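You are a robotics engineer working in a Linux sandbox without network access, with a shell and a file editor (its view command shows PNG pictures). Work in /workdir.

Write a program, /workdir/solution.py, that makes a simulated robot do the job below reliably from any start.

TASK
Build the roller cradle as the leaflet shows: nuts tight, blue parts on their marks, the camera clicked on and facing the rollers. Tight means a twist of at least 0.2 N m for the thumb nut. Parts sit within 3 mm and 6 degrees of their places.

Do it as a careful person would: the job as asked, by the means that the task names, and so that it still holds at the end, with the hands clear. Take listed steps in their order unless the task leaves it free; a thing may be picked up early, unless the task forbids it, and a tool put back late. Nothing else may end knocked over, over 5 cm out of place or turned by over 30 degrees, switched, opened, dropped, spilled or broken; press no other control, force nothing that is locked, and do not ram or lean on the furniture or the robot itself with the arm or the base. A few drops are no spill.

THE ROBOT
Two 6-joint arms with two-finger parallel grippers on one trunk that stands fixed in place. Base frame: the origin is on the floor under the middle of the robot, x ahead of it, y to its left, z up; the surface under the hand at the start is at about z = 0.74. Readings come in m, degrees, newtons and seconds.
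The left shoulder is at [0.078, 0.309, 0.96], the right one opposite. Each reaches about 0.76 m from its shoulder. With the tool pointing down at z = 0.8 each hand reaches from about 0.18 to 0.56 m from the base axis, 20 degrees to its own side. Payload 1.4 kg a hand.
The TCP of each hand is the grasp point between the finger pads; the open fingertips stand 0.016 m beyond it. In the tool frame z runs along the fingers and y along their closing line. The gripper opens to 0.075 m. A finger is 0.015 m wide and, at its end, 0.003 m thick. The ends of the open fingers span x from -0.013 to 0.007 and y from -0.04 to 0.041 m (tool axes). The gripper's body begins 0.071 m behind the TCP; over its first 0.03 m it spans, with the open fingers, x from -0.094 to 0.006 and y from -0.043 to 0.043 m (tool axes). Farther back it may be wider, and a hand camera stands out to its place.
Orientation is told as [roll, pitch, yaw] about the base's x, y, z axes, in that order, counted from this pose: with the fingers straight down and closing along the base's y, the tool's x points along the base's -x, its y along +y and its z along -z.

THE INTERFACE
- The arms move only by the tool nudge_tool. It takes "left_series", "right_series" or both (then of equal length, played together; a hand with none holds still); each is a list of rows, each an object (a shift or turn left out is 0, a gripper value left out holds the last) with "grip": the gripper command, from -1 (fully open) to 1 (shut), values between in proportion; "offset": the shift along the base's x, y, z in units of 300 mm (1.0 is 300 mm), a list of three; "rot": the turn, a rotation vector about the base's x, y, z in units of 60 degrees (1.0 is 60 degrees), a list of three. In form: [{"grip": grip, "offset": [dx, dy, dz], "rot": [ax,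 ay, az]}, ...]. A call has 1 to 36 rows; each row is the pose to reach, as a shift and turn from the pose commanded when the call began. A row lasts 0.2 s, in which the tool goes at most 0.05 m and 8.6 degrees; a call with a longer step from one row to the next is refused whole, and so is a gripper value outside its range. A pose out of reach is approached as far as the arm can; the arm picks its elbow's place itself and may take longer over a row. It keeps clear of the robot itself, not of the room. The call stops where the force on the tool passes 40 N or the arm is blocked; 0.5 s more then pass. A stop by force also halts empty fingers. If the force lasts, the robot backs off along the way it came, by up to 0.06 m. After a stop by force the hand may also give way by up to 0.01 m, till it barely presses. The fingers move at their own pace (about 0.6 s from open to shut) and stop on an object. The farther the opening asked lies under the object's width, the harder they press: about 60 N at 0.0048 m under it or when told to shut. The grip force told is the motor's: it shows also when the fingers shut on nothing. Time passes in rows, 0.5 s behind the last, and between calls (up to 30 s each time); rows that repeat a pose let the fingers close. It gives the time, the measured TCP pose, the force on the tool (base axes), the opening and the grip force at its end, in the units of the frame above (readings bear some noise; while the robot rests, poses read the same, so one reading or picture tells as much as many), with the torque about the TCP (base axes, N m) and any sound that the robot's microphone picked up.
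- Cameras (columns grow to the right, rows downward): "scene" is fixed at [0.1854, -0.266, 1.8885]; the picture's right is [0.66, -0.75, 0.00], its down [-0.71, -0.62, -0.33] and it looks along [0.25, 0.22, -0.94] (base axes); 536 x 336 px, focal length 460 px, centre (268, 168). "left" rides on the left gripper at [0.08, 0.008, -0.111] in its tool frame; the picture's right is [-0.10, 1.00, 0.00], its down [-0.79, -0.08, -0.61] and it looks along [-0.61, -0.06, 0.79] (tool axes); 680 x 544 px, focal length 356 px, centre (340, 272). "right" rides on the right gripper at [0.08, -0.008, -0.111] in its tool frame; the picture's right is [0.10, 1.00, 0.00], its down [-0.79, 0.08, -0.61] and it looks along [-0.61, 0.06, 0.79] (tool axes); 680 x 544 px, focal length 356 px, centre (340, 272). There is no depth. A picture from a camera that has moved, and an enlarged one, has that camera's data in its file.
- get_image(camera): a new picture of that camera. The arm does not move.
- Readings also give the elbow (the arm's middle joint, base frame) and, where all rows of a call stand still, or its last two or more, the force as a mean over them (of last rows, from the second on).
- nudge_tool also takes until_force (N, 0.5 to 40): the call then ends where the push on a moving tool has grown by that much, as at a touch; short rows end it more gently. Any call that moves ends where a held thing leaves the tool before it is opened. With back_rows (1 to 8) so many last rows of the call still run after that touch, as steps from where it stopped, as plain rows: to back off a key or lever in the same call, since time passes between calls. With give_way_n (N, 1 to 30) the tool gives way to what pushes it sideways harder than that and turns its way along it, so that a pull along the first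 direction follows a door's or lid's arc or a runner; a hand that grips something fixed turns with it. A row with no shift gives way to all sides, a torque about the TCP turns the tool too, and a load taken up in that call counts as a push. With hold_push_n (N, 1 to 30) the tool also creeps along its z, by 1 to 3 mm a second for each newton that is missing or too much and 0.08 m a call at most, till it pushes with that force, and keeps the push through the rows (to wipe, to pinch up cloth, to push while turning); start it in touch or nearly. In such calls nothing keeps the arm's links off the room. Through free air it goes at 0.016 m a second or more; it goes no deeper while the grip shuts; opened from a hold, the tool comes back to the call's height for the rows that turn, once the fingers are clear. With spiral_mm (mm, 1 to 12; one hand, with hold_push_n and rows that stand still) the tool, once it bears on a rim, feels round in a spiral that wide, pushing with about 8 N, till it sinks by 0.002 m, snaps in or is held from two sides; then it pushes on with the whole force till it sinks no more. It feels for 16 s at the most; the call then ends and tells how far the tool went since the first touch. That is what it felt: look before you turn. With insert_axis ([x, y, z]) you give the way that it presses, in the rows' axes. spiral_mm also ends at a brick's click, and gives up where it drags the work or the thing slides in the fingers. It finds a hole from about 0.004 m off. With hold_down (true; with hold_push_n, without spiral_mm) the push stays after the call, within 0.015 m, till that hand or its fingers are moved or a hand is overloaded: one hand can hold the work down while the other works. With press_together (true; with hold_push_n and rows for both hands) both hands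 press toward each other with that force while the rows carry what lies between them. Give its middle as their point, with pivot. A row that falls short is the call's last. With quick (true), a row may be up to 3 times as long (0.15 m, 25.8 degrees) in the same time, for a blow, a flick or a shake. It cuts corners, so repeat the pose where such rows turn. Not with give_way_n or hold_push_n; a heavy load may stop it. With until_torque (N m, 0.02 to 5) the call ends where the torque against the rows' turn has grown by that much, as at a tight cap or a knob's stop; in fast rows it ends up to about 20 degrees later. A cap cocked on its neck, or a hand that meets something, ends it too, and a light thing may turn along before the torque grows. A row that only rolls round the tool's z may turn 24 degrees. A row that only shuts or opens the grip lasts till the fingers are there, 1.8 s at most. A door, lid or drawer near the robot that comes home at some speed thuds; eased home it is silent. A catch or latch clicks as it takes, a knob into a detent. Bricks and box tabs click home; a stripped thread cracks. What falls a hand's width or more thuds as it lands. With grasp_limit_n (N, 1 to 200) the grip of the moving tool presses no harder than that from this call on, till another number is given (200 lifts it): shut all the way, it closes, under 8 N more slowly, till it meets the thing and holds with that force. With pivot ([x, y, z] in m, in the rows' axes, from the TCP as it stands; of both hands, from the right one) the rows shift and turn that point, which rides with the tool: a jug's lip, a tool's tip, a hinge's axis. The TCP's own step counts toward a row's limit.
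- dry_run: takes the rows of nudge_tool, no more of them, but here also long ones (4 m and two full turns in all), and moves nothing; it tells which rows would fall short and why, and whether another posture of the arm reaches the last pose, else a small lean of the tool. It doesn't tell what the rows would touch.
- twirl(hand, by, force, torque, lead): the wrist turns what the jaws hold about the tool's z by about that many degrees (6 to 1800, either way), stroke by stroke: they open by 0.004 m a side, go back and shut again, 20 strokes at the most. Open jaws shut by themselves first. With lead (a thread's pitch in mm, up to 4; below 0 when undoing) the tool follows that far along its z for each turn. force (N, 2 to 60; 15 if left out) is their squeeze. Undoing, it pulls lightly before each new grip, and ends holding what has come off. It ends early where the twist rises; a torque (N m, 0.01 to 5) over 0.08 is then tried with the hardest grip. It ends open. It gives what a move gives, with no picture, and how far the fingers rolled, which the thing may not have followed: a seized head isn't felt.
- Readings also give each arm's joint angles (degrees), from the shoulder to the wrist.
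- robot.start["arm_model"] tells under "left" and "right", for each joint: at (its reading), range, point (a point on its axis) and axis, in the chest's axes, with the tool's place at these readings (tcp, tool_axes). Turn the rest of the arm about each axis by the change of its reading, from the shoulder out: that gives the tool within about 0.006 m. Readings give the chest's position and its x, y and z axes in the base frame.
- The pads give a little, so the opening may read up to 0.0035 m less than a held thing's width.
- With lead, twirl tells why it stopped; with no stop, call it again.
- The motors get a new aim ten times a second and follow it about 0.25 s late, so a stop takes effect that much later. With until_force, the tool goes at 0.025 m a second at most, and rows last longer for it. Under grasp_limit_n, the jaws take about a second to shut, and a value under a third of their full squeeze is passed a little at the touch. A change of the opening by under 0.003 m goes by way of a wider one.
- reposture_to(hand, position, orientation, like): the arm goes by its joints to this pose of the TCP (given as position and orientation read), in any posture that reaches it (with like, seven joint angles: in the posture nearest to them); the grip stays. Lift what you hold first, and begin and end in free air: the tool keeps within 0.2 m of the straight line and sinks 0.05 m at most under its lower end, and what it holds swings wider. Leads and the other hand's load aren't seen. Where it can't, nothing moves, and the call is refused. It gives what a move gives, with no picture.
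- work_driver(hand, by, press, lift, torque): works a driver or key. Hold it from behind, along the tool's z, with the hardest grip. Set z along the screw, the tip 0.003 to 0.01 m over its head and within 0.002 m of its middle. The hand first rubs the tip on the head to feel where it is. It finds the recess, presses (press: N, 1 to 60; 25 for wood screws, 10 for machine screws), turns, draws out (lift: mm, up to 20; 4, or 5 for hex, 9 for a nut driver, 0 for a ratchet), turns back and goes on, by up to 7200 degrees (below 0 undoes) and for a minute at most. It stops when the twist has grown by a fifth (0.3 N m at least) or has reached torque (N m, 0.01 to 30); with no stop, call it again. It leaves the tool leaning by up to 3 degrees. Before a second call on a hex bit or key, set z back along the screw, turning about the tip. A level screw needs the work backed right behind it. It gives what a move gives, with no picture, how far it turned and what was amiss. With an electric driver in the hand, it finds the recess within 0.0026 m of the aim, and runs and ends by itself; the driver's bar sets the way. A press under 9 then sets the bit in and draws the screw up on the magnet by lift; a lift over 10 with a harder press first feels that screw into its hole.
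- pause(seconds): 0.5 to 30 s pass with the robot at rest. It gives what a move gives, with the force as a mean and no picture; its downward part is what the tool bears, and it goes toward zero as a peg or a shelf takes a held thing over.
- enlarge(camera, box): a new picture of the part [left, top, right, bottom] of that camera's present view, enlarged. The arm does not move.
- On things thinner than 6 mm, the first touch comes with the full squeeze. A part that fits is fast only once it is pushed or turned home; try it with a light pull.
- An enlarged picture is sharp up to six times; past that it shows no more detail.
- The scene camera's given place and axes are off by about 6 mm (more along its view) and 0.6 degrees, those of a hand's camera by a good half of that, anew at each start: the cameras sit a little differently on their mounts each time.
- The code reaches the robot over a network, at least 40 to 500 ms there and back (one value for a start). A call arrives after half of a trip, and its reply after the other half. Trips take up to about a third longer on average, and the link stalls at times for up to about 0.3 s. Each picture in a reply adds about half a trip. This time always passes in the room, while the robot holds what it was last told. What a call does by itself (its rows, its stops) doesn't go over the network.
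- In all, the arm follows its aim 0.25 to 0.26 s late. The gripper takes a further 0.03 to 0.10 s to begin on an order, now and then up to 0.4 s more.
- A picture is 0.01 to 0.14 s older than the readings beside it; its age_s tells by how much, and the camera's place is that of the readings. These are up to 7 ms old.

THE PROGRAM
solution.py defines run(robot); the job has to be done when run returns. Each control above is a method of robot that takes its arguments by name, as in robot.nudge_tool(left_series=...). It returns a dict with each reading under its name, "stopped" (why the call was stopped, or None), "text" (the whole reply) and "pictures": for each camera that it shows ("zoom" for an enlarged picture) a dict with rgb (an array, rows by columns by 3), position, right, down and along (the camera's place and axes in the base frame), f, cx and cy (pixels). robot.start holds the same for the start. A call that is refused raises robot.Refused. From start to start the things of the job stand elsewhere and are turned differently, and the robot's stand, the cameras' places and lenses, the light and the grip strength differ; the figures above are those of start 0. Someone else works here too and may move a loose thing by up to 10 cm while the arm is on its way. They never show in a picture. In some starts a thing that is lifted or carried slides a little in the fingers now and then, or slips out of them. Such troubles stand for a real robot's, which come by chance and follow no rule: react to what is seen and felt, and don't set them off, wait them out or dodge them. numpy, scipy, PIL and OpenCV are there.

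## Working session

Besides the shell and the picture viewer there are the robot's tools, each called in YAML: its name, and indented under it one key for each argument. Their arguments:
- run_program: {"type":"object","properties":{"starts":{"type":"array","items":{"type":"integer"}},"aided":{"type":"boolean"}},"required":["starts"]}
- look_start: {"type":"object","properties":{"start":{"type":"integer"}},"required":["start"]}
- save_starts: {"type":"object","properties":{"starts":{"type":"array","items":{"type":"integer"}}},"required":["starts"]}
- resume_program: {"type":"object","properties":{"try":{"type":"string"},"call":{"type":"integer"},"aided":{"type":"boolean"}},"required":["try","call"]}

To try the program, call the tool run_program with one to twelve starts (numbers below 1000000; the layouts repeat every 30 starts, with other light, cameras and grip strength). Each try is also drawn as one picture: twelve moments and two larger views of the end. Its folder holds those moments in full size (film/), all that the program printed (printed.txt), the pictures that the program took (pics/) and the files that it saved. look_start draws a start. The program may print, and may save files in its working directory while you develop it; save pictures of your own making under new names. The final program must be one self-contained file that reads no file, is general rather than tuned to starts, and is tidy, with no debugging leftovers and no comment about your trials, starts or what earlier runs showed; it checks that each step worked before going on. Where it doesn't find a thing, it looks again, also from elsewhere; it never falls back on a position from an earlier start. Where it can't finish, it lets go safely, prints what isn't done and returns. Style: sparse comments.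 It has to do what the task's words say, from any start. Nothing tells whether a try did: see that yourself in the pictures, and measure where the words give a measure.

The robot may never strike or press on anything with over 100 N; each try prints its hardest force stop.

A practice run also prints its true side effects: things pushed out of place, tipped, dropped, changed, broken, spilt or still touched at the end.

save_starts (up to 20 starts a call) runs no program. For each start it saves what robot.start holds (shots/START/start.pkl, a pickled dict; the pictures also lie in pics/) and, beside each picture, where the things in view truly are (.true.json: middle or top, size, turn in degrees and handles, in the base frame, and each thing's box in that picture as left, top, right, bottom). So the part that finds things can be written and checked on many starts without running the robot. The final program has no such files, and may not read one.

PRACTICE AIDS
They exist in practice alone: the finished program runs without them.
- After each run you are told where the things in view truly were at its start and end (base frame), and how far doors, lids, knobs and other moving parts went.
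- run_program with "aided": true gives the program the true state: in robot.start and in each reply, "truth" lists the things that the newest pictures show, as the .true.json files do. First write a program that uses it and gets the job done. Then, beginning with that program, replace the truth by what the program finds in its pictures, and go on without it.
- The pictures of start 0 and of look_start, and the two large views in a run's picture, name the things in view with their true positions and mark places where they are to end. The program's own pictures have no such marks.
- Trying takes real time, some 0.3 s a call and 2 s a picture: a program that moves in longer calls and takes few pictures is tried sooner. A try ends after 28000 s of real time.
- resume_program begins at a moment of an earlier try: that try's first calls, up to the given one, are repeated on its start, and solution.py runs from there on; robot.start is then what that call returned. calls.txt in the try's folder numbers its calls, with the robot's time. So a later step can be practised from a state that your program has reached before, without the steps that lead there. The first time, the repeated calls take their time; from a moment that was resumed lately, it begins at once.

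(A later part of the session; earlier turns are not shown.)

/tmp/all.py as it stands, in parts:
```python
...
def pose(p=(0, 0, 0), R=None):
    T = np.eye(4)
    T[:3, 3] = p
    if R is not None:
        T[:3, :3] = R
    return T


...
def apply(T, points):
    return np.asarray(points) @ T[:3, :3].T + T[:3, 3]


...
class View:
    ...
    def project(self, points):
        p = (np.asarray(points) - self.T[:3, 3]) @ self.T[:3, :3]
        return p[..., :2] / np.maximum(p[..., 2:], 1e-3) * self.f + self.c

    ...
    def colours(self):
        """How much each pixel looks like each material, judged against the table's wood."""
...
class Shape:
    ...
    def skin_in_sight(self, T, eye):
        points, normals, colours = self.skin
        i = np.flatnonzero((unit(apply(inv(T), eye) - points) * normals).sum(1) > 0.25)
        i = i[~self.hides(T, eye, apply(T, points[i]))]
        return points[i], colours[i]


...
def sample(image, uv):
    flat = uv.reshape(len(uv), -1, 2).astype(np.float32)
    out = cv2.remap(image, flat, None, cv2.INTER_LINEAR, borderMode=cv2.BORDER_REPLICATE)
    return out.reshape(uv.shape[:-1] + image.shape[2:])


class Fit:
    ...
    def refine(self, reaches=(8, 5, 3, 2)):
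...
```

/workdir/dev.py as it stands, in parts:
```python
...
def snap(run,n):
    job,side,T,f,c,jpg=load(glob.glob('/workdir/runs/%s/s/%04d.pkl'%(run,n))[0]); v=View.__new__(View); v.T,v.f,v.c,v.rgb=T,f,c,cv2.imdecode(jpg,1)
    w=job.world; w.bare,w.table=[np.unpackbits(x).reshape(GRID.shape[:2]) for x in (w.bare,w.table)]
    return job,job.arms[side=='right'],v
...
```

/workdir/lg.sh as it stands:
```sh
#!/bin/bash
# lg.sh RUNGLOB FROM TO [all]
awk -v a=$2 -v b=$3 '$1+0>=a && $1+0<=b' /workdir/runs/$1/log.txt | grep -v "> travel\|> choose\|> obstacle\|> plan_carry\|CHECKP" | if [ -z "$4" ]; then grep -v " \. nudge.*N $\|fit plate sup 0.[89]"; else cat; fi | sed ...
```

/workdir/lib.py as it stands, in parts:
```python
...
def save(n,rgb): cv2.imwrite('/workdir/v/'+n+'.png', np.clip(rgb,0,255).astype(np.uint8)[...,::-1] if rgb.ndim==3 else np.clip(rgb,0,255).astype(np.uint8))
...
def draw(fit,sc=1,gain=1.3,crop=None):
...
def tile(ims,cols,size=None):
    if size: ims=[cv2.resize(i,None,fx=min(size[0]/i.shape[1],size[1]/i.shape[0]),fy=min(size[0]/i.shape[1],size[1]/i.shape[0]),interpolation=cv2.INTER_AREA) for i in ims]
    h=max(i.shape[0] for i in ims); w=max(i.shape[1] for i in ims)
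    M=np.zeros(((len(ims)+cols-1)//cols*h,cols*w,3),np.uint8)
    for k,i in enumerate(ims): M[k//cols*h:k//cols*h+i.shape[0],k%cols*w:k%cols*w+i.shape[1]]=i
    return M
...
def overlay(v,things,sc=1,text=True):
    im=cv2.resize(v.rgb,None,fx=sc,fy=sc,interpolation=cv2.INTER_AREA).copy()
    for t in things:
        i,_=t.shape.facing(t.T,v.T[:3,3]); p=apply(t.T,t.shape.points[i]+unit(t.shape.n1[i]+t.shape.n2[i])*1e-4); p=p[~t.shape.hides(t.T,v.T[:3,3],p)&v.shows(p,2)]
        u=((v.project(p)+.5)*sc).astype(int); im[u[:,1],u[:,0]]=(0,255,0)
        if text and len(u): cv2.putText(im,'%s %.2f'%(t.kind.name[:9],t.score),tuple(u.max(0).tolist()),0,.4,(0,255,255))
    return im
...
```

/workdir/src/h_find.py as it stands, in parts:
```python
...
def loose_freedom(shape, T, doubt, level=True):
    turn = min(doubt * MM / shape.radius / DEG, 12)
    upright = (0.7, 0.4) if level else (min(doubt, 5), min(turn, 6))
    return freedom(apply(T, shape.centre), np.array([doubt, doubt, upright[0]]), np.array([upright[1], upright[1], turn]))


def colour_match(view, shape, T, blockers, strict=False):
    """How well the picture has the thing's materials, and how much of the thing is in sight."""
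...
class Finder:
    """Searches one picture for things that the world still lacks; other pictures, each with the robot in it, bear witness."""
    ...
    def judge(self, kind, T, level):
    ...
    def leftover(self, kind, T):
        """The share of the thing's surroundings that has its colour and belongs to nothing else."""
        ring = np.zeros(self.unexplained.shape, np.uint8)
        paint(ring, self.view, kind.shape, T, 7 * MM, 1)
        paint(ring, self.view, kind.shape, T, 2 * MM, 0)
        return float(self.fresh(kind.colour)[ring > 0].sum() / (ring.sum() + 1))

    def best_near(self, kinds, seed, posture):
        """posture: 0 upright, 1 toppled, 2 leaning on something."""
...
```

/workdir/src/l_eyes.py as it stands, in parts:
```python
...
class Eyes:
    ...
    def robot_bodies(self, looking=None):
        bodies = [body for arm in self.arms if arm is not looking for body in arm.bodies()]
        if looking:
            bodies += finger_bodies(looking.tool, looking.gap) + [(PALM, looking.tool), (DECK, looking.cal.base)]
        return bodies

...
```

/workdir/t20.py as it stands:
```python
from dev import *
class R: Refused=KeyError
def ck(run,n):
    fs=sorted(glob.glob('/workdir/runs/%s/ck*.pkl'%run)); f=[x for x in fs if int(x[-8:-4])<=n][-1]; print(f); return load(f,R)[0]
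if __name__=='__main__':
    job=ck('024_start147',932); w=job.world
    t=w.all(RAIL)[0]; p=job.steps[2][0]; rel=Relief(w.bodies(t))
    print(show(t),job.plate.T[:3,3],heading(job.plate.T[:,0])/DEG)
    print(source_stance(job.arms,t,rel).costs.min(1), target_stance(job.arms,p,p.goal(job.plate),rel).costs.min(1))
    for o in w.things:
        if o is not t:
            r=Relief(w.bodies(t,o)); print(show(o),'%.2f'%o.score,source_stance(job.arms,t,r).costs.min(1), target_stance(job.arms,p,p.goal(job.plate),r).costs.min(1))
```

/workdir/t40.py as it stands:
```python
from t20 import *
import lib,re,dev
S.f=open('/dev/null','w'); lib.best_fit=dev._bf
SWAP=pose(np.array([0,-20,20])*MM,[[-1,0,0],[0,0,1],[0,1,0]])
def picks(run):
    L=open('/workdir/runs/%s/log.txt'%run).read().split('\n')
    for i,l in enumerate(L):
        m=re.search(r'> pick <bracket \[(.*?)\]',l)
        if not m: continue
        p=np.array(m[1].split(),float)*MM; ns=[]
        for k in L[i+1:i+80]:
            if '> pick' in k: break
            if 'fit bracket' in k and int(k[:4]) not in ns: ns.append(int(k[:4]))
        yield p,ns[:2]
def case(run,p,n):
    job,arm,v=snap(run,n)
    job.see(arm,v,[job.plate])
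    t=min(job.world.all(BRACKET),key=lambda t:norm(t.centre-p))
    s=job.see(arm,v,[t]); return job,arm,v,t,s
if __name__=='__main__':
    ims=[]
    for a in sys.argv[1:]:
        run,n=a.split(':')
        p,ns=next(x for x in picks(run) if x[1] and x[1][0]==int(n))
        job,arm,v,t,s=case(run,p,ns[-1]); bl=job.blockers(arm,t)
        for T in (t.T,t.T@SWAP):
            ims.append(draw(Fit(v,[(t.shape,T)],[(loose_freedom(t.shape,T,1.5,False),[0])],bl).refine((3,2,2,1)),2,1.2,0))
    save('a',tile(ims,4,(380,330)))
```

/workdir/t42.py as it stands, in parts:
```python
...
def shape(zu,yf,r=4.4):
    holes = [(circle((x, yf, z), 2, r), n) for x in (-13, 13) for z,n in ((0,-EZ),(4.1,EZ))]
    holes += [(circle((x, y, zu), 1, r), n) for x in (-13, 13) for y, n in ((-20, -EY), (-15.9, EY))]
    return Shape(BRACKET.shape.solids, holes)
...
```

run_program:
  starts: [202,203,204,205,206,207,208,209]

```text
start 202: the program ran to its end; ended at 897 s after 540 calls; force stops 0; side effects: none; picture: runs/032_start202/film.png
truly, at the start (base frame, m): cradle bracket middle [0.286, 0.014, 0.76], turned 92.0 degrees; cradle bracket middle [0.327, 0.313, 0.76], turned 42.0 degrees; cradle bracket middle [0.548, -0.275, 0.76], turned 159.0 degrees; cradle bracket middle [0.258, -0.345, 0.76], turned -151.0 degrees; cradle rail middle [0.342, -0.071, 0.75], turned -92.0 degrees; roller saddle middle [0.568, 0.089, 0.767], turned 21.0 degrees; roller middle [0.423, -0.358, 0.77], turned -97.0 degrees; roller middle [0.473, -0.364, 0.77], turned -97.0 degrees; roller saddle middle [0.231, 0.248, 0.767], turned 41.0 degrees; roller middle [0.523, -0.371, 0.77], turned -97.0 degrees; roller middle [0.572, -0.377, 0.77], turned -97.0 degrees; end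 stop middle [0.452, 0.254, 0.79], turned -103.0 degrees; camera post middle [0.564, -0.172, 0.788], turned -166.0 degrees; thumb nut middle [0.28, 0.38, 0.766], turned -104.0 degrees; thumb nut middle [0.502, 0.48, 0.766], turned -96.0 degrees; thumb nut middle [0.465, 0.147, 0.778], turned -67.0 degrees
truly, at the end (base frame, m): cradle bracket middle [0.419, 0.095, 0.772], turned 90.0 degrees; cradle bracket middle [0.481, 0.095, 0.772], turned -90.0 degrees; cradle bracket middle [0.419, -0.095, 0.772], turned 90.0 degrees; cradle bracket middle [0.481, -0.095, 0.772], turned -90.0 degrees; cradle rail middle [0.342, -0.071, 0.75], turned -92.0 degrees; roller saddle middle [0.568, 0.089, 0.767], turned 21.0 degrees; roller saddle middle [0.231, 0.248, 0.767], turned 41.0 degrees; roller middle [0.523, -0.371, 0.77], turned -97.0 degrees; roller middle [0.572, -0.377, 0.77], turned -97.0 degrees; end stop middle [0.452, 0.254, 0.79], turned -103.0 degrees; camera post middle [0.572, -0.187, 0.751], turned 18.0 degrees; thumb nut middle [0.28, 0.38, 0.766], turned -104.0 degrees; thumb nut middle [0.502, 0.48, 0.766], turned -96.0 degrees; thumb nut middle [0.465, 0.147, 0.778], turned -67.0 degrees; thumb nut middle [0.336, 0.206, 0.766], turned 4.0 degrees; camera middle [0.481, -0.453, 0.755], turned 161.0 degrees
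to: raise Enough()
                                                       ^^^^^^^^^^^^^^
dev.Enough
['61 DROP bracket', '80 DROP bracket', '85 DROP bracket', '116 the bracket lies the other way round', '357 the bracket does not go in', '445 the bracket does not go in', '465 the bracket lies the other way round'] calls 540 pics 133 t 897 real 1015 cpu 201 MB 328

start 203: the program ran to its end; ended at 401 s after 250 calls; force stops 0; side effects: none; picture: runs/032_start203/film.png
truly, at the start (base frame, m): cradle bracket middle [0.495, 0.066, 0.76], turned 168.0 degrees; cradle bracket middle [0.288, 0.443, 0.76], turned 59.0 degrees; cradle bracket middle [0.465, -0.385, 0.76], turned 57.0 degrees; cradle bracket middle [0.576, -0.4, 0.76], turned -177.0 degrees; cradle rail middle [0.282, -0.141, 0.75], turned -84.0 degrees; roller saddle middle [0.539, 0.231, 0.767], turned 22.0 degrees; roller middle [0.358, -0.508, 0.77], turned -96.0 degrees; roller middle [0.408, -0.514, 0.77], turned -96.0 degrees; roller saddle middle [0.453, 0.163, 0.767], turned 70.0 degrees; roller middle [0.458, -0.519, 0.77], turned -96.0 degrees; roller middle [0.507, -0.524, 0.77], turned -96.0 degrees; end stop middle [0.308, 0.116, 0.79], turned -23.0 degrees; camera post middle [0.283, -0.334, 0.788], turned 166.0 degrees; thumb nut middle [0.429, 0.315, 0.778], turned -27.0 degrees; thumb nut middle [0.287, 0.188, 0.766], turned -53.0 degrees; thumb nut middle [0.376, 0.123, 0.766], turned 8.0 degrees
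truly, at the end (base frame, m): cradle bracket middle [0.369, -0.005, 0.772], turned 91.0 degrees; cradle bracket middle [0.431, -0.005, 0.772], turned -90.0 degrees; cradle bracket middle [0.369, -0.195, 0.772], turned 90.0 degrees; cradle bracket middle [0.431, -0.195, 0.772], turned -90.0 degrees; cradle rail middle [0.282, -0.141, 0.75], turned -84.0 degrees; roller saddle middle [0.539, 0.231, 0.767], turned 22.0 degrees; roller saddle middle [0.453, 0.163, 0.767], turned 70.0 degrees; roller middle [0.458, -0.519, 0.77], turned -96.0 degrees; roller middle [0.507, -0.524, 0.77], turned -96.0 degrees; end stop middle [0.308, 0.116, 0.79], turned -23.0 degrees; camera post middle [0.283, -0.334, 0.788], turned 166.0 degrees; thumb nut middle [0.429, 0.315, 0.778], turned -27.0 degrees; thumb nut middle [0.287, 0.188, 0.766], turned -53.0 degrees; thumb nut middle [0.376, 0.123, 0.766], turned 8.0 degrees; thumb nut middle [0.483, -0.003, 0.766], turned -88.0 degrees; camera middle [0.212, -0.05, 0.755], turned -131.0 degrees
to: raise Enough()
                                                       ^^^^^^^^^^^^^^
dev.Enough
['56 DROP bracket', '74 DROP bracket', '84 the bracket is not where it was', '200 DROP bracket'] calls 250 pics 70 t 401 real 399 cpu 30 MB 273

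start 204: the program ran to its end; ended at 396 s after 251 calls; force stops 0; side effects: none; picture: runs/032_start204/film.png
truly, at the start (base frame, m): cradle bracket middle [0.62, -0.123, 0.76], turned 124.0 degrees; cradle bracket middle [0.623, -0.029, 0.76], turned -56.0 degrees; cradle bracket middle [0.69, -0.379, 0.76], turned -58.0 degrees; cradle bracket middle [0.409, -0.634, 0.76], turned 85.0 degrees; cradle rail middle [0.368, -0.119, 0.75], turned -87.0 degrees; roller saddle middle [0.327, 0.301, 0.767], turned -67.0 degrees; roller middle [0.347, -0.448, 0.77], turned -64.0 degrees; roller middle [0.392, -0.426, 0.77], turned -64.0 degrees; roller saddle middle [0.302, 0.132, 0.767], turned -169.0 degrees; roller middle [0.437, -0.404, 0.77], turned -64.0 degrees; roller middle [0.482, -0.381, 0.77], turned -64.0 degrees; end stop middle [0.574, 0.094, 0.79], turned 45.0 degrees; camera post middle [0.295, -0.11, 0.788], turned 169.0 degrees; thumb nut middle [0.407, -0.031, 0.752], turned 104.0 degrees; thumb nut middle [0.515, 0.346, 0.766], turned -32.0 degrees; thumb nut middle [0.683, 0.193, 0.766], turned -111.0 degrees
truly, at the end (base frame, m): cradle bracket middle [0.469, -0.055, 0.772], turned 90.0 degrees; cradle bracket middle [0.531, -0.055, 0.772], turned -90.0 degrees; cradle bracket middle [0.469, -0.245, 0.772], turned 91.0 degrees; cradle bracket middle [0.53, -0.245, 0.772], turned -90.0 degrees; cradle rail middle [0.367, -0.119, 0.75], turned -87.0 degrees; roller saddle middle [0.327, 0.301, 0.767], turned -67.0 degrees; roller middle [0.347, -0.448, 0.77], turned -64.0 degrees; roller middle [0.392, -0.426, 0.77], turned -64.0 degrees; roller saddle middle [0.302, 0.132, 0.767], turned -169.0 degrees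; roller middle [0.482, -0.381, 0.77], turned -64.0 degrees; end stop middle [0.574, 0.094, 0.79], turned 45.0 degrees; camera post middle [0.295, -0.11, 0.788], turned 169.0 degrees; thumb nut middle [0.407, -0.031, 0.752], turned 104.0 degrees; thumb nut middle [0.515, 0.346, 0.766], turned -32.0 degrees; thumb nut middle [0.683, 0.193, 0.766], turned -111.0 degrees; thumb nut middle [0.427, 0.175, 0.766], turned 69.0 degrees
to: raise Enough()
                                                       ^^^^^^^^^^^^^^
dev.Enough
['103 DROP bracket', '126 DROP bracket', '187 DROP bracket'] calls 251 pics 74 t 396 real 402 cpu 44 MB 348

start 205: the program ran to its end; ended at 286 s after 184 calls; force stops 0; side effects: none; picture: runs/032_start205/film.png
truly, at the start (base frame, m): cradle bracket middle [0.305, 0.038, 0.76], turned -119.0 degrees; cradle bracket middle [0.434, 0.46, 0.76], turned -18.0 degrees; cradle bracket middle [0.676, -0.323, 0.76], turned 112.0 degrees; cradle bracket middle [0.621, -0.169, 0.76], turned 87.0 degrees; cradle rail middle [0.386, -0.045, 0.75], turned 84.0 degrees; roller saddle middle [0.448, 0.218, 0.767], turned -136.0 degrees; roller middle [0.528, -0.409, 0.77], turned -110.0 degrees; roller middle [0.576, -0.426, 0.77], turned -110.0 degrees; roller saddle middle [0.404, 0.33, 0.767], turned 91.0 degrees; roller middle [0.623, -0.443, 0.77], turned -110.0 degrees; roller middle [0.67, -0.46, 0.77], turned -110.0 degrees; end stop middle [0.285, 0.286, 0.79], turned -8.0 degrees; camera post middle [0.467, -0.32, 0.788], turned 176.0 degrees; thumb nut middle [0.662, 0.233, 0.766], turned -148.0 degrees; thumb nut middle [0.535, 0.22, 0.766], turned 71.0 degrees; thumb nut middle [0.472, -0.068, 0.778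], turned -102.0 degrees
truly, at the end (base frame, m): cradle bracket middle [0.53, -0.145, 0.772], turned -91.0 degrees; cradle bracket middle [0.531, 0.045, 0.772], turned -90.0 degrees; cradle bracket middle [0.469, -0.145, 0.772], turned 90.0 degrees; cradle bracket middle [0.469, 0.045, 0.772], turned 90.0 degrees; cradle rail middle [0.386, -0.045, 0.75], turned 84.0 degrees; roller saddle middle [0.448, 0.218, 0.767], turned -136.0 degrees; roller middle [0.528, -0.409, 0.77], turned -110.0 degrees; roller middle [0.576, -0.426, 0.77], turned -110.0 degrees; roller saddle middle [0.404, 0.33, 0.767], turned 91.0 degrees; roller middle [0.623, -0.443, 0.77], turned -110.0 degrees; roller middle [0.67, -0.46, 0.77], turned -110.0 degrees; end stop middle [0.285, 0.286, 0.79], turned -8.0 degrees; camera post middle [0.467, -0.32, 0.788], turned 176.0 degrees; thumb nut middle [0.662, 0.233, 0.766], turned -148.0 degrees; thumb nut middle [0.535, 0.22, 0.766], turned 71.0 degrees; thumb nut middle [0.472, -0.068, 0.778], turned -102.0 degrees
to: raise Enough()
                                                       ^^^^^^^^^^^^^^
dev.Enough
[] calls 184 pics 57 t 285 real 284 cpu 22 MB 348

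start 206: the program ran to its end; ended at 543 s after 284 calls; force stops 0; side effects: none; picture: runs/032_start206/film.png
truly, at the start (base frame, m): cradle bracket middle [0.546, -0.033, 0.76], turned -108.0 degrees; cradle bracket middle [0.291, -0.212, 0.76], turned 89.0 degrees; cradle bracket middle [0.55, -0.187, 0.76], turned -30.0 degrees; cradle bracket middle [0.262, -0.412, 0.76], turned -24.0 degrees; cradle rail middle [0.338, -0.233, 0.75], turned -89.0 degrees; roller saddle middle [0.396, 0.162, 0.767], turned 11.0 degrees; roller middle [0.517, -0.485, 0.77], turned -104.0 degrees; roller middle [0.565, -0.498, 0.77], turned -104.0 degrees; roller saddle middle [0.257, 0.263, 0.767], turned 80.0 degrees; roller middle [0.614, -0.51, 0.77], turned -104.0 degrees; roller middle [0.662, -0.523, 0.77], turned -104.0 degrees; end stop middle [0.342, 0.073, 0.79], turned -162.0 degrees; camera post middle [0.419, -0.545, 0.788], turned -69.0 degrees; thumb nut middle [0.286, 0.164, 0.766], turned 36.0 degrees; thumb nut middle [0.529, 0.077, 0.766], turned -14.0 degrees; thumb nut middle [0.341, 0.191, 0.766], turned 145.0 degrees
truly, at the end (base frame, m): cradle bracket middle [0.481, -0.245, 0.772], turned -90.0 degrees; cradle bracket middle [0.419, -0.245, 0.772], turned 90.0 degrees; cradle bracket middle [0.42, -0.055, 0.772], turned 90.0 degrees; cradle bracket middle [0.48, -0.055, 0.772], turned -90.0 degrees; cradle rail middle [0.339, -0.233, 0.75], turned -90.0 degrees; roller saddle middle [0.396, 0.162, 0.767], turned 11.0 degrees; roller middle [0.517, -0.485, 0.77], turned -104.0 degrees; roller middle [0.565, -0.498, 0.77], turned -104.0 degrees; roller saddle middle [0.257, 0.263, 0.767], turned 80.0 degrees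; roller middle [0.614, -0.51, 0.77], turned -104.0 degrees; roller middle [0.662, -0.523, 0.77], turned -104.0 degrees; end stop middle [0.342, 0.073, 0.79], turned -162.0 degrees; camera post middle [0.419, -0.545, 0.788], turned -69.0 degrees; thumb nut middle [0.286, 0.164, 0.766], turned 36.0 degrees; thumb nut middle [0.529, 0.077, 0.766], turned -14.0 degrees; thumb nut middle [0.341, 0.191, 0.766], turned 145.0 degrees
to: raise Enough()
                                                       ^^^^^^^^^^^^^^
dev.Enough
['156 DROP bracket', '175 DROP bracket', '197 DROP bracket', '281 the bracket is not in its place'] calls 284 pics 77 t 542 real 480 cpu 37 MB 348

start 207: the program ran to its end; ended at 1324 s after 778 calls; force stops 0; side effects: none; picture: runs/032_start207/film.png
truly, at the start (base frame, m): cradle bracket middle [0.673, 0.219, 0.76], turned -59.0 degrees; cradle bracket middle [0.435, 0.211, 0.76], turned -88.0 degrees; cradle bracket middle [0.691, -0.315, 0.76], turned -6.0 degrees; cradle bracket middle [0.794, -0.347, 0.76], turned -17.0 degrees; cradle rail middle [0.426, -0.138, 0.75], turned 94.0 degrees; roller saddle middle [0.575, 0.232, 0.767], turned 37.0 degrees; roller middle [0.475, -0.366, 0.77], turned -107.0 degrees; roller middle [0.523, -0.38, 0.77], turned -107.0 degrees; roller saddle middle [0.559, 0.407, 0.767], turned -35.0 degrees; roller middle [0.571, -0.395, 0.77], turned -107.0 degrees; roller middle [0.618, -0.409, 0.77], turned -107.0 degrees; end stop middle [0.427, 0.376, 0.79], turned 83.0 degrees; camera post middle [0.362, -0.165, 0.788], turned -108.0 degrees; thumb nut middle [0.572, 0.084, 0.778], turned -162.0 degrees; thumb nut middle [0.665, 0.335, 0.778], turned -35.0 degrees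; thumb nut middle [0.515, 0.48, 0.766], turned 78.0 degrees
truly, at the end (base frame, m): cradle bracket middle [0.639, 0.252, 0.743], turned 34.0 degrees; cradle bracket middle [0.581, 0.095, 0.772], turned -90.0 degrees; cradle bracket middle [0.691, -0.315, 0.76], turned -6.0 degrees; cradle bracket middle [0.794, -0.347, 0.76], turned -17.0 degrees; cradle rail middle [0.426, -0.138, 0.75], turned 94.0 degrees; roller saddle middle [0.401, 0.096, 0.767], turned -180.0 degrees; roller middle [0.475, -0.366, 0.77], turned -107.0 degrees; roller middle [0.523, -0.38, 0.77], turned -107.0 degrees; roller saddle middle [0.559, 0.407, 0.767], turned -35.0 degrees; roller middle [0.571, -0.395, 0.77], turned -107.0 degrees; roller middle [0.618, -0.409, 0.77], turned -107.0 degrees; end stop middle [0.427, 0.376, 0.79], turned 83.0 degrees; camera post middle [0.362, -0.165, 0.788], turned -108.0 degrees; thumb nut middle [0.55, 0.044, 0.764], turned -106.0 degrees; thumb nut middle [0.714, 0.361, 0.778], turned -38.0 degrees; thumb nut middle [0.515, 0.48, 0.766], turned 78.0 degrees
f len(S.troubles)>S.limit: raise Enough()
                                ^^^^^^^^^^^^^^
dev.Enough
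['79 DROP bracket', '440 the bracket does not go in', '442 DROP bracket', '721 no grasp reaches the bracket', '726 no grasp reaches the bracket', '729 no grasp reaches the bracket', '754 no grasp reaches the bracket', '761 no grasp reaches the bracket', '764 no grasp reaches the bracket', '767 no grasp reaches the bracket', '770 no grasp reaches the bracket', '775 no grasp reaches the bracket', '778 no grasp reaches the bracket'] calls 778 pics 116 t 1324 real 1554 cpu 370 MB 505

start 208: the program ran to its end; ended at 348 s after 237 calls; force stops 0; side effects: none; picture: runs/032_start208/film.png
truly, at the start (base frame, m): cradle bracket middle [0.556, -0.091, 0.76], turned -103.0 degrees; cradle bracket middle [0.739, 0.142, 0.76], turned 61.0 degrees; cradle bracket middle [0.581, -0.3, 0.76], turned 100.0 degrees; cradle bracket middle [0.494, -0.356, 0.76], turned 151.0 degrees; cradle rail middle [0.322, -0.098, 0.75], turned 88.0 degrees; roller saddle middle [0.318, 0.098, 0.767], turned 66.0 degrees; roller middle [0.392, -0.49, 0.77], turned -100.0 degrees; roller middle [0.441, -0.499, 0.77], turned -100.0 degrees; roller saddle middle [0.358, 0.387, 0.767], turned -65.0 degrees; roller middle [0.49, -0.508, 0.77], turned -100.0 degrees; roller middle [0.539, -0.517, 0.77], turned -100.0 degrees; end stop middle [0.39, 0.27, 0.79], turned 104.0 degrees; camera post middle [0.259, 0.009, 0.788], turned 56.0 degrees; thumb nut middle [0.32, 0.16, 0.766], turned -167.0 degrees; thumb nut middle [0.313, 0.206, 0.766], turned -70.0 degrees; thumb nut middle [0.539, 0.08, 0.766], turned 74.0 degrees
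truly, at the end (base frame, m): cradle bracket middle [0.481, -0.195, 0.772], turned -90.0 degrees; cradle bracket middle [0.42, -0.195, 0.772], turned 90.0 degrees; cradle bracket middle [0.42, -0.005, 0.772], turned 90.0 degrees; cradle bracket middle [0.48, -0.005, 0.772], turned -91.0 degrees; cradle rail middle [0.322, -0.098, 0.75], turned 88.0 degrees; roller saddle middle [0.318, 0.098, 0.767], turned 66.0 degrees; roller middle [0.392, -0.49, 0.77], turned -100.0 degrees; roller middle [0.441, -0.499, 0.77], turned -100.0 degrees; roller saddle middle [0.358, 0.387, 0.767], turned -65.0 degrees; roller middle [0.49, -0.508, 0.77], turned -100.0 degrees; roller middle [0.539, -0.517, 0.77], turned -100.0 degrees; end stop middle [0.39, 0.27, 0.79], turned 104.0 degrees; camera post middle [0.259, 0.009, 0.788], turned 56.0 degrees; thumb nut middle [0.32, 0.16, 0.766], turned -167.0 degrees; thumb nut middle [0.313, 0.206, 0.766], turned -70.0 degrees; thumb nut middle [0.539, 0.08, 0.766], turned 74.0 degrees
to: raise Enough()
                                                       ^^^^^^^^^^^^^^
dev.Enough
['137 DROP bracket'] calls 237 pics 61 t 348 real 341 cpu 31 MB 348

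start 209: the program ran to its end; ended at 524 s after 279 calls; force stops 0; side effects: none; picture: runs/032_start209/film.png
truly, at the start (base frame, m): cradle bracket middle [0.335, 0.19, 0.76], turned 94.0 degrees; cradle bracket middle [0.501, 0.474, 0.76], turned 117.0 degrees; cradle bracket middle [0.294, -0.367, 0.76], turned -80.0 degrees; cradle bracket middle [0.415, -0.441, 0.76], turned 94.0 degrees; cradle rail middle [0.387, -0.121, 0.75], turned -83.0 degrees; roller saddle middle [0.306, 0.276, 0.767], turned 151.0 degrees; roller middle [0.52, -0.409, 0.77], turned -109.0 degrees; roller middle [0.567, -0.426, 0.77], turned -109.0 degrees; roller saddle middle [0.587, 0.075, 0.767], turned -46.0 degrees; roller middle [0.614, -0.442, 0.77], turned -109.0 degrees; roller middle [0.662, -0.459, 0.77], turned -109.0 degrees; end stop middle [0.386, 0.291, 0.79], turned 115.0 degrees; camera post middle [0.616, -0.177, 0.788], turned 20.0 degrees; thumb nut middle [0.677, 0.342, 0.766], turned -135.0 degrees; thumb nut middle [0.414, 0.126, 0.752], turned -16.0 degrees; thumb nut middle [0.419, 0.442, 0.766], turned -44.0 degrees
truly, at the end (base frame, m): cradle bracket middle [0.469, 0.045, 0.772], turned 90.0 degrees; cradle bracket middle [0.527, 0.349, 0.751], turned 89.0 degrees; cradle bracket middle [0.531, -0.145, 0.772], turned -89.0 degrees; cradle bracket middle [0.531, 0.045, 0.772], turned -90.0 degrees; cradle rail middle [0.387, -0.121, 0.75], turned -83.0 degrees; roller saddle middle [0.306, 0.276, 0.767], turned 151.0 degrees; roller middle [0.52, -0.409, 0.77], turned -109.0 degrees; roller middle [0.567, -0.426, 0.77], turned -109.0 degrees; roller saddle middle [0.32, 0.087, 0.767], turned -1.0 degrees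; roller middle [0.614, -0.442, 0.77], turned -109.0 degrees; roller middle [0.662, -0.459, 0.77], turned -109.0 degrees; end stop middle [0.386, 0.291, 0.79], turned 115.0 degrees; camera post middle [0.616, -0.177, 0.788], turned 20.0 degrees; thumb nut middle [0.677, 0.342, 0.766], turned -135.0 degrees; thumb nut middle [0.414, 0.126, 0.752], turned -16.0 degrees; thumb nut middle [0.379, 0.502, 0.766], turned 166.0 degrees
f len(S.troubles)>S.limit: raise Enough()
                                ^^^^^^^^^^^^^^
dev.Enough
['88 DROP bracket', '93 DROP bracket', '114 DROP bracket', '246 no grasp reaches the bracket', '251 no grasp reaches the bracket', '254 no grasp reaches the bracket', '257 no grasp reaches the bracket', '260 no grasp reaches the bracket', '265 no grasp reaches the bracket', '268 no grasp reaches the bracket', '271 no grasp reaches the bracket', '274 no grasp reaches the bracket', '279 no grasp reaches the bracket'] calls 279 pics 79 t 523 real 543 cpu 88 MB 348
```

```bash
cd /workdir; for r in 202 207 209; do echo == $r; grep -E "INJECT|TROUBLE|> pick|BUILT" runs/032_start$r/log.txt | sed 's/  */ /g' | cut -c1-140 | head -32; done
```

```text
== 202
 49 132.5 > pick <bracket [341 308 760]> <carry left 0.0 w4 o20 lean 15 to [495 89 752]>
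 61 151.2 INJECT bracket [435 220 883]
 64 153.9 TROUBLE injected
 68 160.8 > pick <bracket [564 -281 759]> <carry right 1.1 w4 o20 lean 35 to [495 89 752]>
 80 183.3 INJECT bracket [564 -283 758]
 83 186.3 TROUBLE injected
 85 191.5 INJECT bracket [536 -150 864]
 88 194.6 TROUBLE injected
 90 197.0 > pick <bracket [406 210 766]> <carry left 0.2 w4 o20 lean 14 to [385 362 765]>
 111 246.3 > pick <bracket [383 381 765]> <carry left 3.3 w4 o20 lean -36 to [383 392 740]>
 116 270.2 TROUBLE the bracket lies the other way round
 117 272.4 > pick <bracket [383 382 766]> <carry left 0.1 w4 o20 lean 14 to [393 407 765]>
 136 315.6 > pick <bracket [381 389 765]> <carry left 4.3 w4 o14 lean 50 to [380 300 740]>
 158 362.4 > pick <bracket [379 299 760]> <carry left 0.0 w4 o20 lean 15 to [495 89 752]>
 196 407.9 BUILT <at bracket [-95 30]> [-0.1 0.5 0.2 0.1 -0.6 0.0]
 196 407.9 > pick <bracket [272 -353 760]> <carry right 0.2 w4 o20 lean 5 to [495 -101 752]>
 227 449.7 BUILT <at bracket [95 30]> [-0.0 0.3 0.1 -0.3 0.3 0.0]
 227 449.7 > pick <bracket [300 8 760]> <carry left 1.2 w4 o20 lean 15 to [434 89 752]>
 259 493.8 BUILT <at bracket [-95 -30]> [1.1 -0.9 -1.1 0.2 -1.1 -0.7]
 259 493.8 > pick <bracket [617 -150 760]> <carry right 8.0 w50 o57 lean 30 to [434 -101 752]>
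 357 605.7 TROUBLE the bracket does not go in
 371 630.6 > pick <bracket [342 -308 759]> <carry right 0.8 w50 o66 lean 16 to [434 -101 752]>
 445 713.8 TROUBLE the bracket does not go in
 459 738.5 > pick <bracket [344 -309 759]> <carry right 0.8 w50 o66 lean 16 to [434 -101 752]>
 465 749.3 TROUBLE the bracket lies the other way round
 466 751.5 > pick <bracket [345 -310 760]> <carry right 0.2 w4 o20 lean 15 to [328 -313 760]>
 493 799.8 > pick <bracket [344 -312 759]> <carry right 3.6 w4 o20 lean -41 to [457 -268 765]>
 512 843.0 > pick <bracket [439 -259 765]> <carry right 6.0 w4 o20 lean 50 to [434 -101 752]>
 540 896.6 BUILT <at bracket [95 -30]> [0.3 -0.1 0.0 0.1 0.0 0.5]
== 207
 64 218.1 > pick <bracket [653 195 760]> <carry left 3.1 w50 o60 lean 40 to [560 69 752]>
 79 241.2 INJECT bracket [577 95 882]
 82 244.5 TROUBLE injected
 84 247.9 > pick <bracket [415 185 760]> <carry left 1.0 w50 o66 lean 25 to [560 69 752]>
 440 655.6 TROUBLE the bracket does not go in
 442 663.5 INJECT bracket [397 69 839]
 445 666.8 TROUBLE injected
 450 676.0 > pick <bracket [421 80 759]> <carry left 1.8 w50 o66 lean 20 to [560 69 752]>
 721 988.6 BUILT <at bracket [-95 30]> [-0.2 0.5 0.1 -0.1 -0.1 0.2]
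 721 988.6 TROUBLE no grasp reaches the bracket
 726 1021.0 TROUBLE no grasp reaches the bracket
 729 1047.2 TROUBLE no grasp reaches the bracket
 732 1075.6 > pick <saddle [549 259 767]> <carry left 0.2 w25 o41 lean 20 to [380 67 740]>
 754 1114.8 TROUBLE no grasp reaches the bracket
 761 1156.5 TROUBLE no grasp reaches the bracket
 764 1192.0 TROUBLE no grasp reaches the bracket
 767 1224.5 TROUBLE no grasp reaches the bracket
 770 1255.4 TROUBLE no grasp reaches the bracket
 775 1292.6 TROUBLE no grasp reaches the bracket
 778 1323.6 TROUBLE no grasp reaches the bracket
== 209
 49 108.2 > pick <saddle [590 71 767]> <carry right 1.5 w25 o41 lean 45 to [323 82 740]>
 74 159.1 > pick <bracket [497 471 760]> <carry left 0.1 w4 o20 lean 20 to [534 40 752]>
 88 186.4 INJECT bracket [493 469 753]
 91 189.7 TROUBLE injected
 93 196.2 INJECT bracket [431 417 863]
 96 199.9 TROUBLE injected
 100 208.6 > pick <bracket [428 -449 760]> <carry right 1.3 w4 o20 lean 40 to [534 40 752]>
 114 237.7 INJECT bracket [428 -451 768]
 117 241.2 TROUBLE injected
 122 250.6 > pick <bracket [426 -448 760]> <carry right 1.3 w4 o20 lean 40 to [534 40 752]>
 162 308.7 BUILT <at bracket [-95 30]> [0.1 0.1 0.4 -0.1 0.4 -0.1]
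 162 308.7 > pick <bracket [306 -378 760]> <carry right 0.2 w4 o20 lean 5 to [538 -150 752]>
 208 373.0 BUILT <at bracket [95 30]> [1.4 0.5 -0.8 -0.8 2.4 0.4]
 208 373.0 > pick <bracket [335 181 760]> <carry left 0.8 w50 o66 lean 15 to [473 39 752]>
 246 430.1 BUILT <at bracket [-95 -30]> [-0.1 0.0 -0.4 1.0 -0.1 0.2]
 246 430.1 TROUBLE no grasp reaches the bracket
 251 442.7 TROUBLE no grasp reaches the bracket
 254 451.2 TROUBLE no grasp reaches the bracket
 257 458.8 TROUBLE no grasp reaches the bracket
 260 466.0 TROUBLE no grasp reaches the bracket
 265 482.0 TROUBLE no grasp reaches the bracket
 268 491.9 TROUBLE no grasp reaches the bracket
 271 499.2 TROUBLE no grasp reaches the bracket
 274 506.6 TROUBLE no grasp reaches the bracket
 279 523.0 TROUBLE no grasp reaches the bracket
```

```bash
cd /workdir; W=130 ./lg.sh 032_start207 79 135 all | grep -v nudge | head -70; cd /tmp/w; python3 /workdir/t40.py 032_start202:$(grep -A30 "^ 259.*> pick" /workdir/runs/032_start202/log.txt | grep -m1 "fit bracket" | cut -c1-4 | tr -d ' ') 032_start202:$(grep -A30 "^ 371.*> pick" /workdir/runs/032_start202/log.txt | grep -m1 "fit bracket" | cut -c1-4| tr -d ' ')
```

```text
 79 241.2 INJECT bracket [577 95 882]
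 82 244.5 . repos l 0 [571.4 114.3 908.3] F [-1 1 -1] Tz 0.06 gap 0.0 40N 
 82 244.5 TROUBLE injected
 82 244.5 PRINT Trying again: injected.
 82 244.5 > recover
 82 244.5 > inspect
 82 244.5 > hunt
 82 244.5 > scan_at 0.26
 84 247.9 fit plate sup 0.94 seen 475 d [-0.1 0.0 0.1 0.1 0.2 0.0] x2 2
 84 247.9 fit saddle sup 0.20 seen 134 d [0.2 -0.4 -0.3 0.0 -0.0 2.9] x2 1
 84 247.9 world <plate [529 -25 754]>95/0 <leaflet [783 -17 869]>92/7 <board [694 319 752]>71/3 <rack [528 -417 757]>100/3 <roller
 84 247.9 > advance <at bracket [-95 30]>
 84 247.9 < choose <bracket [415 185 760]> 
 84 247.9 < plan_carry <carry left 1.0 w50 o66 lean 25 to [560 69 752]> 
 84 247.9 > pick <bracket [415 185 760]> <carry left 1.0 w50 o66 lean 25 to [560 69 752]>
 86 254.0 fit plate sup 0.89 seen 263 d [2.7 0.3 2.3 -0.2 -0.2 -0.0] x2 11
 86 254.0 fit bracket sup 0.69 seen 88 d [-0.3 0.5 0.2 0.0 0.0 -0.0] x2 0
 86 254.0 fit saddle sup 0.21 seen 95 d [-2.1 4.0 -0.6 0.2 0.0 1.1] x2 3
 88 256.9 settle 1 [2.3 0.7 -1.6 -0.1 -0.5 0.2] -> [1.0 0.3 -0.3 0.0 -0.3 0.1] 
 90 258.9 fit plate sup 0.92 seen 101 d [0.3 0.2 0.7 -0.0 -0.1 -0.0] x2 2
 90 258.9 fit bracket sup 0.84 seen 112 d [0.8 -0.2 -0.3 -0.0 -0.1 0.2] x2 0
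 92 261.4 settle 2 [4.2 -0.6 -0.8 -0.2 -0.6 0.2] -> [0.1 0.1 0.4 -0.1 0.0 -0.1] 
 95 265.0 fit plate sup 0.88 seen 120 d [0.5 -0.2 0.6 -0.1 -0.1 -0.0] x2 2
 95 265.0 fit bracket sup 0.79 seen 90 d [-0.4 -0.4 0.3 -0.3 -0.4 -0.6] x2 0
 95 265.0 > seat left <at bracket [-95 30]>
 95 265.0 > bring left 0.029
 97 269.6 fit plate sup 0.91 seen 316 d [-0.1 0.5 0.0 -0.0 0.1 0.0] x2 1
 97 269.6 fit bracket sup 0.89 seen 75 d [0.2 -0.0 -0.6 0.2 1.3 -0.1] x2 0
 98 271.9 > insert left <at bracket [-95 30]> 0
 98 271.9 > align left 0.02
 99 271.9 fit plate sup 0.78 seen 202 d [-1.0 -1.0 -1.5 -0.2 0.3 -0.3] x2 12
 99 271.9 fit bracket sup 0.90 seen 90 d [0.1 0.2 0.4 -0.0 -1.1 0.8] x2 0
 104 278.6 . repos l 0 [585.9 90.0 835.9] F [4 -1 1] Tz 0.06 gap 49.0 55N 
 108 283.9 settle 9 [-24.0 0.1 -36.8 0.6 6.4 -1.7] -> [-25.7 2.3 -33.7 1.4 6.0 -1.1] FAIL
 109 283.9 fit plate sup 0.78 seen 201 d [-1.1 -1.6 -0.6 -0.0 0.0 -0.3] x2 6
 109 283.9 fit bracket sup 0.91 seen 90 d [-0.0 0.1 0.0 0.1 -0.1 0.2] x2 0
 114 290.5 . repos l 0 [582.0 87.1 834.4] F [-4 1 1] Tz -0.02 gap 49.0 56N 
 118 295.7 settle 9 [-26.7 0.6 -34.3 1.3 6.1 -1.6] -> [-29.5 3.8 -33.6 1.8 7.2 -0.9] FAIL
 119 295.7 fit plate sup 0.75 seen 194 d [0.4 0.4 0.2 -0.0 -0.0 -0.0] x2 1
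 119 295.7 fit bracket sup 0.89 seen 90 d [-0.2 -0.0 0.1 -0.0 -0.3 -0.1] x2 0
 124 302.3 . repos l 0 [583.7 86.8 833.3] F [-6 2 1] Tz 0.02 gap 49.0 56N 
 128 307.5 settle 9 [-29.0 4.3 -33.5 1.8 7.4 -0.8] -> [-32.2 5.0 -31.9 2.0 7.6 -1.0] FAIL
 129 307.5 fit plate sup 0.77 seen 183 d [0.0 0.4 -0.1 -0.0 -0.0 -0.0] x2 1
 129 307.5 fit bracket sup 0.88 seen 90 d [0.1 -0.1 -0.0 -0.0 0.0 -0.2] x2 0
 134 314.1 . repos l 0 [586.4 85.3 832.5] F [6 -2 0] Tz 0.04 gap 49.0 56N 
```

View /workdir/v/a.png

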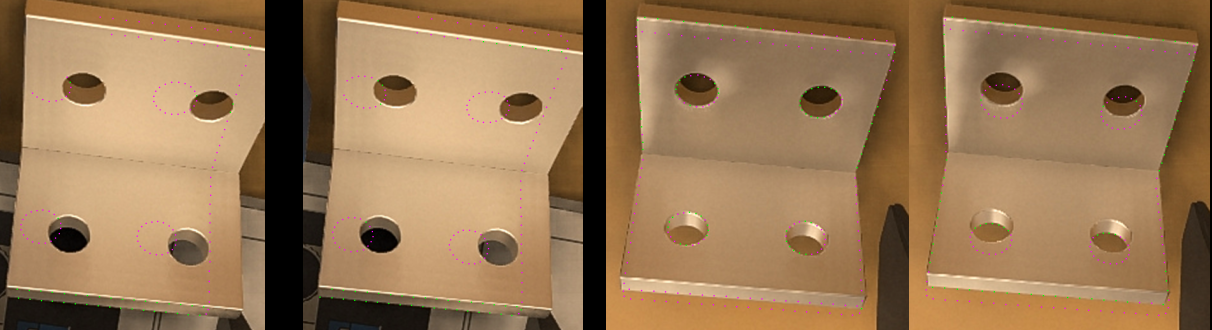

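```bash
cd /workdir; grep -E " world " runs/032_start207/log.txt | head -2 | sed 's/<roller[^>]*>[0-9/]* //g' | cut -c1-900; W=110 ./lg.sh 032_start207 0 64 | grep -E "scan_at|hunt|search|calib" | tr -s ' ' | tr '\n' ';'; ls runs/032_start207/o | tr '\n' ' ' | cut -c1-1500
```

```text
  64  218.1 world <plate [529 -25 754]>95/0 <leaflet [783 -17 869]>92/7 <board [694 319 752]>71/3 <rack [528 -417 757]>100/3 <saddle [555 207 766]>92/3 <saddle [540 383 767]>88/3 <camera post [340 -190 788]>88/3 <end stop [406 352 790]>95/3 <camera [485 -316 754]>96/3 <bracket [774 -374 760]>76/3 <bracket [415 185 760]>87/3 <bracket [653 195 760]>86/3 <rail [405 -163 750]>97/3 <thumb nut [658 313 767]>83/3 <thumb nut [496 457 766]>84/3 <bracket [673 -342 759]>86/3 <thumb nut [334 354 766]>87/3 <thumb nut [696 337 777]>86/3 lack []
  84  247.9 world <plate [529 -25 754]>95/0 <leaflet [783 -17 869]>92/7 <board [694 319 752]>71/3 <rack [528 -417 757]>100/3 <saddle [555 208 767]>92/3 <saddle [540 383 767]>88/3 <camera post [340 -190 788]>88/3 <end stop [406 352 790]>95/3 <camera [485 -316 754]>96/3 <bracket [774 -374 760]>76/3 <bracket [415 185 760]>87/3 <rail [405 -163 750]>97/3 <thumb nut [658 313 767]>83/3 <thumb nut [496 457 766]>84/3 <bracket [673 -342 759]>86/3 <thumb nut [334 354 766]>87/3 <thumb nut [695 337 778]>93/3 <bracket [619 227 743]>69/7 lack []
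 14 8.0 > calibrate left; 24 51.8 < calibrate cpu 3; 24 51.8 > calibrate right; 34 86.9 < calibrate cpu 13; 34 86.9 > search; 34 86.9 > scan_at; 36 103.2 < scan_at cpu 15; 36 103.2 > scan_at; 38 121.6 > scan_at; 40 127.3 > scan_at; 44 140.7 > scan_at; 46 145.3 > scan_at; 48 150.5 > scan_at; 50 153.9 > scan_at; 52 157.0 < scan_at cpu 4; 52 157.0 > scan_at; 54 164.5 < scan_at cpu 10; 54 164.5 > scan_at; 58 186.9 < scan_at cpu 16; 58 186.9 > scan_at; 62 215.6 > scan_at; 64 218.1 < search cpu 56;0017_plate.jpg 0019_plate.jpg 0022_plate.jpg 0024_plate.jpg 0024_rail.jpg 0028_plate.jpg 0030_plate.jpg 0032_plate.jpg 0034_bracket.jpg 0034_plate.jpg 0036_camera.jpg 0036_plate.jpg 0036_post.jpg 0036_rail.jpg 0036_roller.jpg 0038_bracket.jpg 0038_camera.jpg 0038_rack.jpg 0038_roller.jpg 0040_bracket.jpg 0044_board.jpg 0044_bracket.jpg 0044_nut.jpg 0044_plate.jpg 0044_saddle.jpg 0046_bracket.jpg 0046_nut.jpg 0046_plate.jpg 0046_saddle.jpg 0046_stop.jpg 0048_nut.jpg 0048_saddle.jpg 0048_stop.jpg 0050_stop.jpg 0052_bracket.jpg 0052_nut.jpg 0052_plate.jpg 0052_saddle.jpg 0052_stop.jpg 0054_bracket.jpg 0054_plate.jpg 0054_rail.jpg 0054_saddle.jpg 0058_bracket.jpg 0058_plate.jpg 0062_board.jpg 0062_bracket.jpg 0062_nut.jpg 0064_board.jpg 0064_bracket.jpg 0064_nut.jpg 0066_bracket.jpg 0066_nut.jpg 0066_saddle.jpg 0072_bracket.jpg 0078_bracket.jpg 0084_plate.jpg 0084_saddle.jpg 0086_bracket.jpg 0086_plate.jpg 0086_saddle.jpg 0090_bracket.jpg 0090_plate.jpg 0095_bracket.jpg 0095_plate.jpg 0097_bracket.jpg 0097_plate.jpg 0099_bracket.jpg 0099_plate.jpg 0109_bracket.jpg 0109_plate.jpg 0119_bracket.jpg 0119_plate.jpg 0129_bracket.jpg 0129_plate.jpg 0139_bracket.jpg 0139_plate.jpg 0156_bracket.jpg 0156_plate.jpg 0166_bracket.jpg 0166_plate.jpg 0176_bracket.jpg 0176_plate.jpg 0186_bracket.jpg 0186_plate.jpg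 0196_bracket.jpg 0196_plate.jpg 0213_bracket.jpg 0213_plate.jpg 0223_bracket.jpg 0223_plate.jpg 0233_bracket.jpg 0233_plate.jpg 0243_bracket.jpg 0243_plate.jpg 0253_bracket.jpg 0253_pl
```

```bash
cd /workdir; cat > t44.py <<'E'
from t40 import *
ims=[]
for n in (24,34,44,52,54,56,58,84):
    job,arm,v=snap('032_start207',n); job.see(arm,v,[job.plate])
    T=job.plate.T@pose(np.array([-84,22,0])*MM)
    F=Finder(job.world,v,job.robot_bodies(arm))
    t=F.judge(NUT,T,True)
    seed=apply(job.plate.T,np.array([-100,40,26])*MM)
    print(n,'%.2f'%t.score,f1(colour_match(v,NUT.shape,t.T,F.robot,True),2),'left %.2f'%F.leftover(NUT,t.T),[('%.2f'%x.score,f1(apply(inv(job.plate.T),x.centre)*1e3,0)) for x in F.best_near([NUT],seed,0)])
    ims.append(overlay(v,[t],1))
save('a',tile(ims,4,(400,320)))
E
cd /tmp/w; python3 /workdir/t44.py
```

```text
24 0.57 [0.61 0.99] left 0.00 [('0.57', '[-84 22 25]')]
34 0.50 [0.57 0.99] left 0.00 [('0.57', '[-84 22 26]')]
44 0.39 [0.51 0.68] left 0.00 [('0.36', '[-84 22 26]')]
52 0.57 [0.62 0.90] left 0.00 [('0.56', '[-84 22 26]')]
54 0.59 [0.63 1.00] left 0.00 [('0.56', '[-84 22 25]')]Traceback (most recent call last):
  File "/workdir/t44.py", line 4, in <module>
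    job,arm,v=snap('032_start207',n); job.see(arm,v,[job.plate])
              ~~~~^^^^^^^^^^^^^^^^^^
  File "/workdir/dev.py", line 105, in snap
    job,side,T,f,c,jpg=load(glob.glob('/workdir/runs/%s/s/%04d.pkl'%(run,n))[0]); v=View.__new__(View); v.T,v.f,v.c,v.rgb=T,f,c,cv2.imdecode(jpg,1)
                            ~~~~~~~~~~~~~~~~~~~~~~~~~~~~~~~~~~~~~~~~~~~~~~~~^^^
IndexError: list index out of range
```

View /workdir/v/a.png

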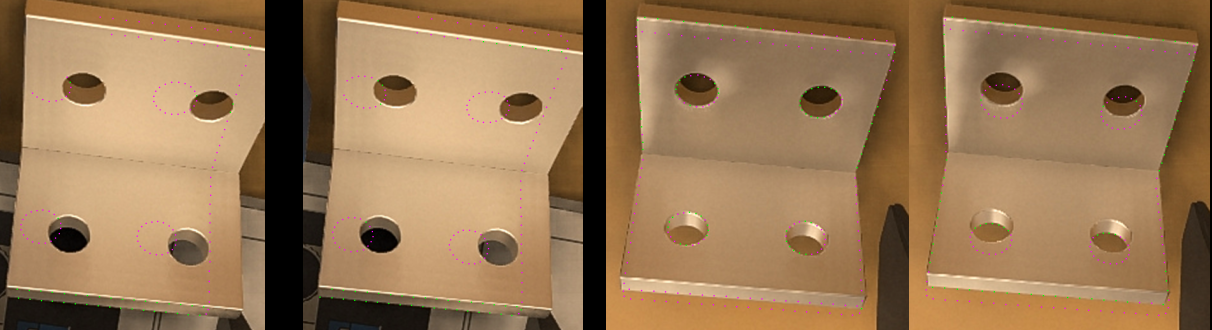

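```bash
cd /workdir; cat > t44.py <<'E'
from t40 import *
ims=[]
for n in (24,34,44,52,54,58):
    job,arm,v=snap('032_start207',n); job.see(arm,v,[job.plate])
    T=job.plate.T@pose(np.array([-84,22,0])*MM)
    F=Finder(job.world,v,job.robot_bodies(arm))
    t=F.judge(NUT,T,True)
    f=Fit(v,[t.body],[(loose_freedom(*t.body,1),[0])]).refine((2,2))
    p,c=NUT.shape.skin_in_sight(t.T,v.T[:3,3]); uv=v.project(apply(t.T,p)); col=np.concatenate([sample(v.colours[...,:3],uv),sample(v.colours[...,3:],uv)],-1)
    print(n,'%.2f'%f.support[0],f1(col[c==BLACK].mean(0),2),f1(col[c==METAL].mean(0),2),(c==BLACK).mean())
    ims.append(draw(f,3,1,0))
save('a',tile(ims,6,(250,320)))
E
cd /tmp/w; python3 /workdir/t44.py
```

```text
24 0.79 [0.06 0.00 0.89 0.01 0.00 0.00] [0.00 0.00 0.88 0.12 0.00 0.00] 0.5483870967741935
34 0.77 [0.05 0.00 0.76 0.03 0.00 0.00] [0.00 0.00 0.81 0.15 0.00 0.00] 0.5555555555555556
44 0.79 [0.01 0.02 0.90 0.03 0.00 0.00] [0.00 0.00 0.79 0.20 0.00 0.00] 0.5567010309278351
52 0.76 [0.07 0.03 0.85 0.02 0.00 0.00] [0.00 0.00 0.72 0.28 0.00 0.00] 0.5567010309278351
54 0.78 [0.04 0.02 0.87 0.01 0.00 0.00] [0.00 0.00 0.84 0.16 0.00 0.00] 0.5666666666666667
58 0.77 [0.06 0.00 0.81 0.02 0.00 0.00] [0.00 0.00 0.82 0.14 0.00 0.00] 0.5555555555555556
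```

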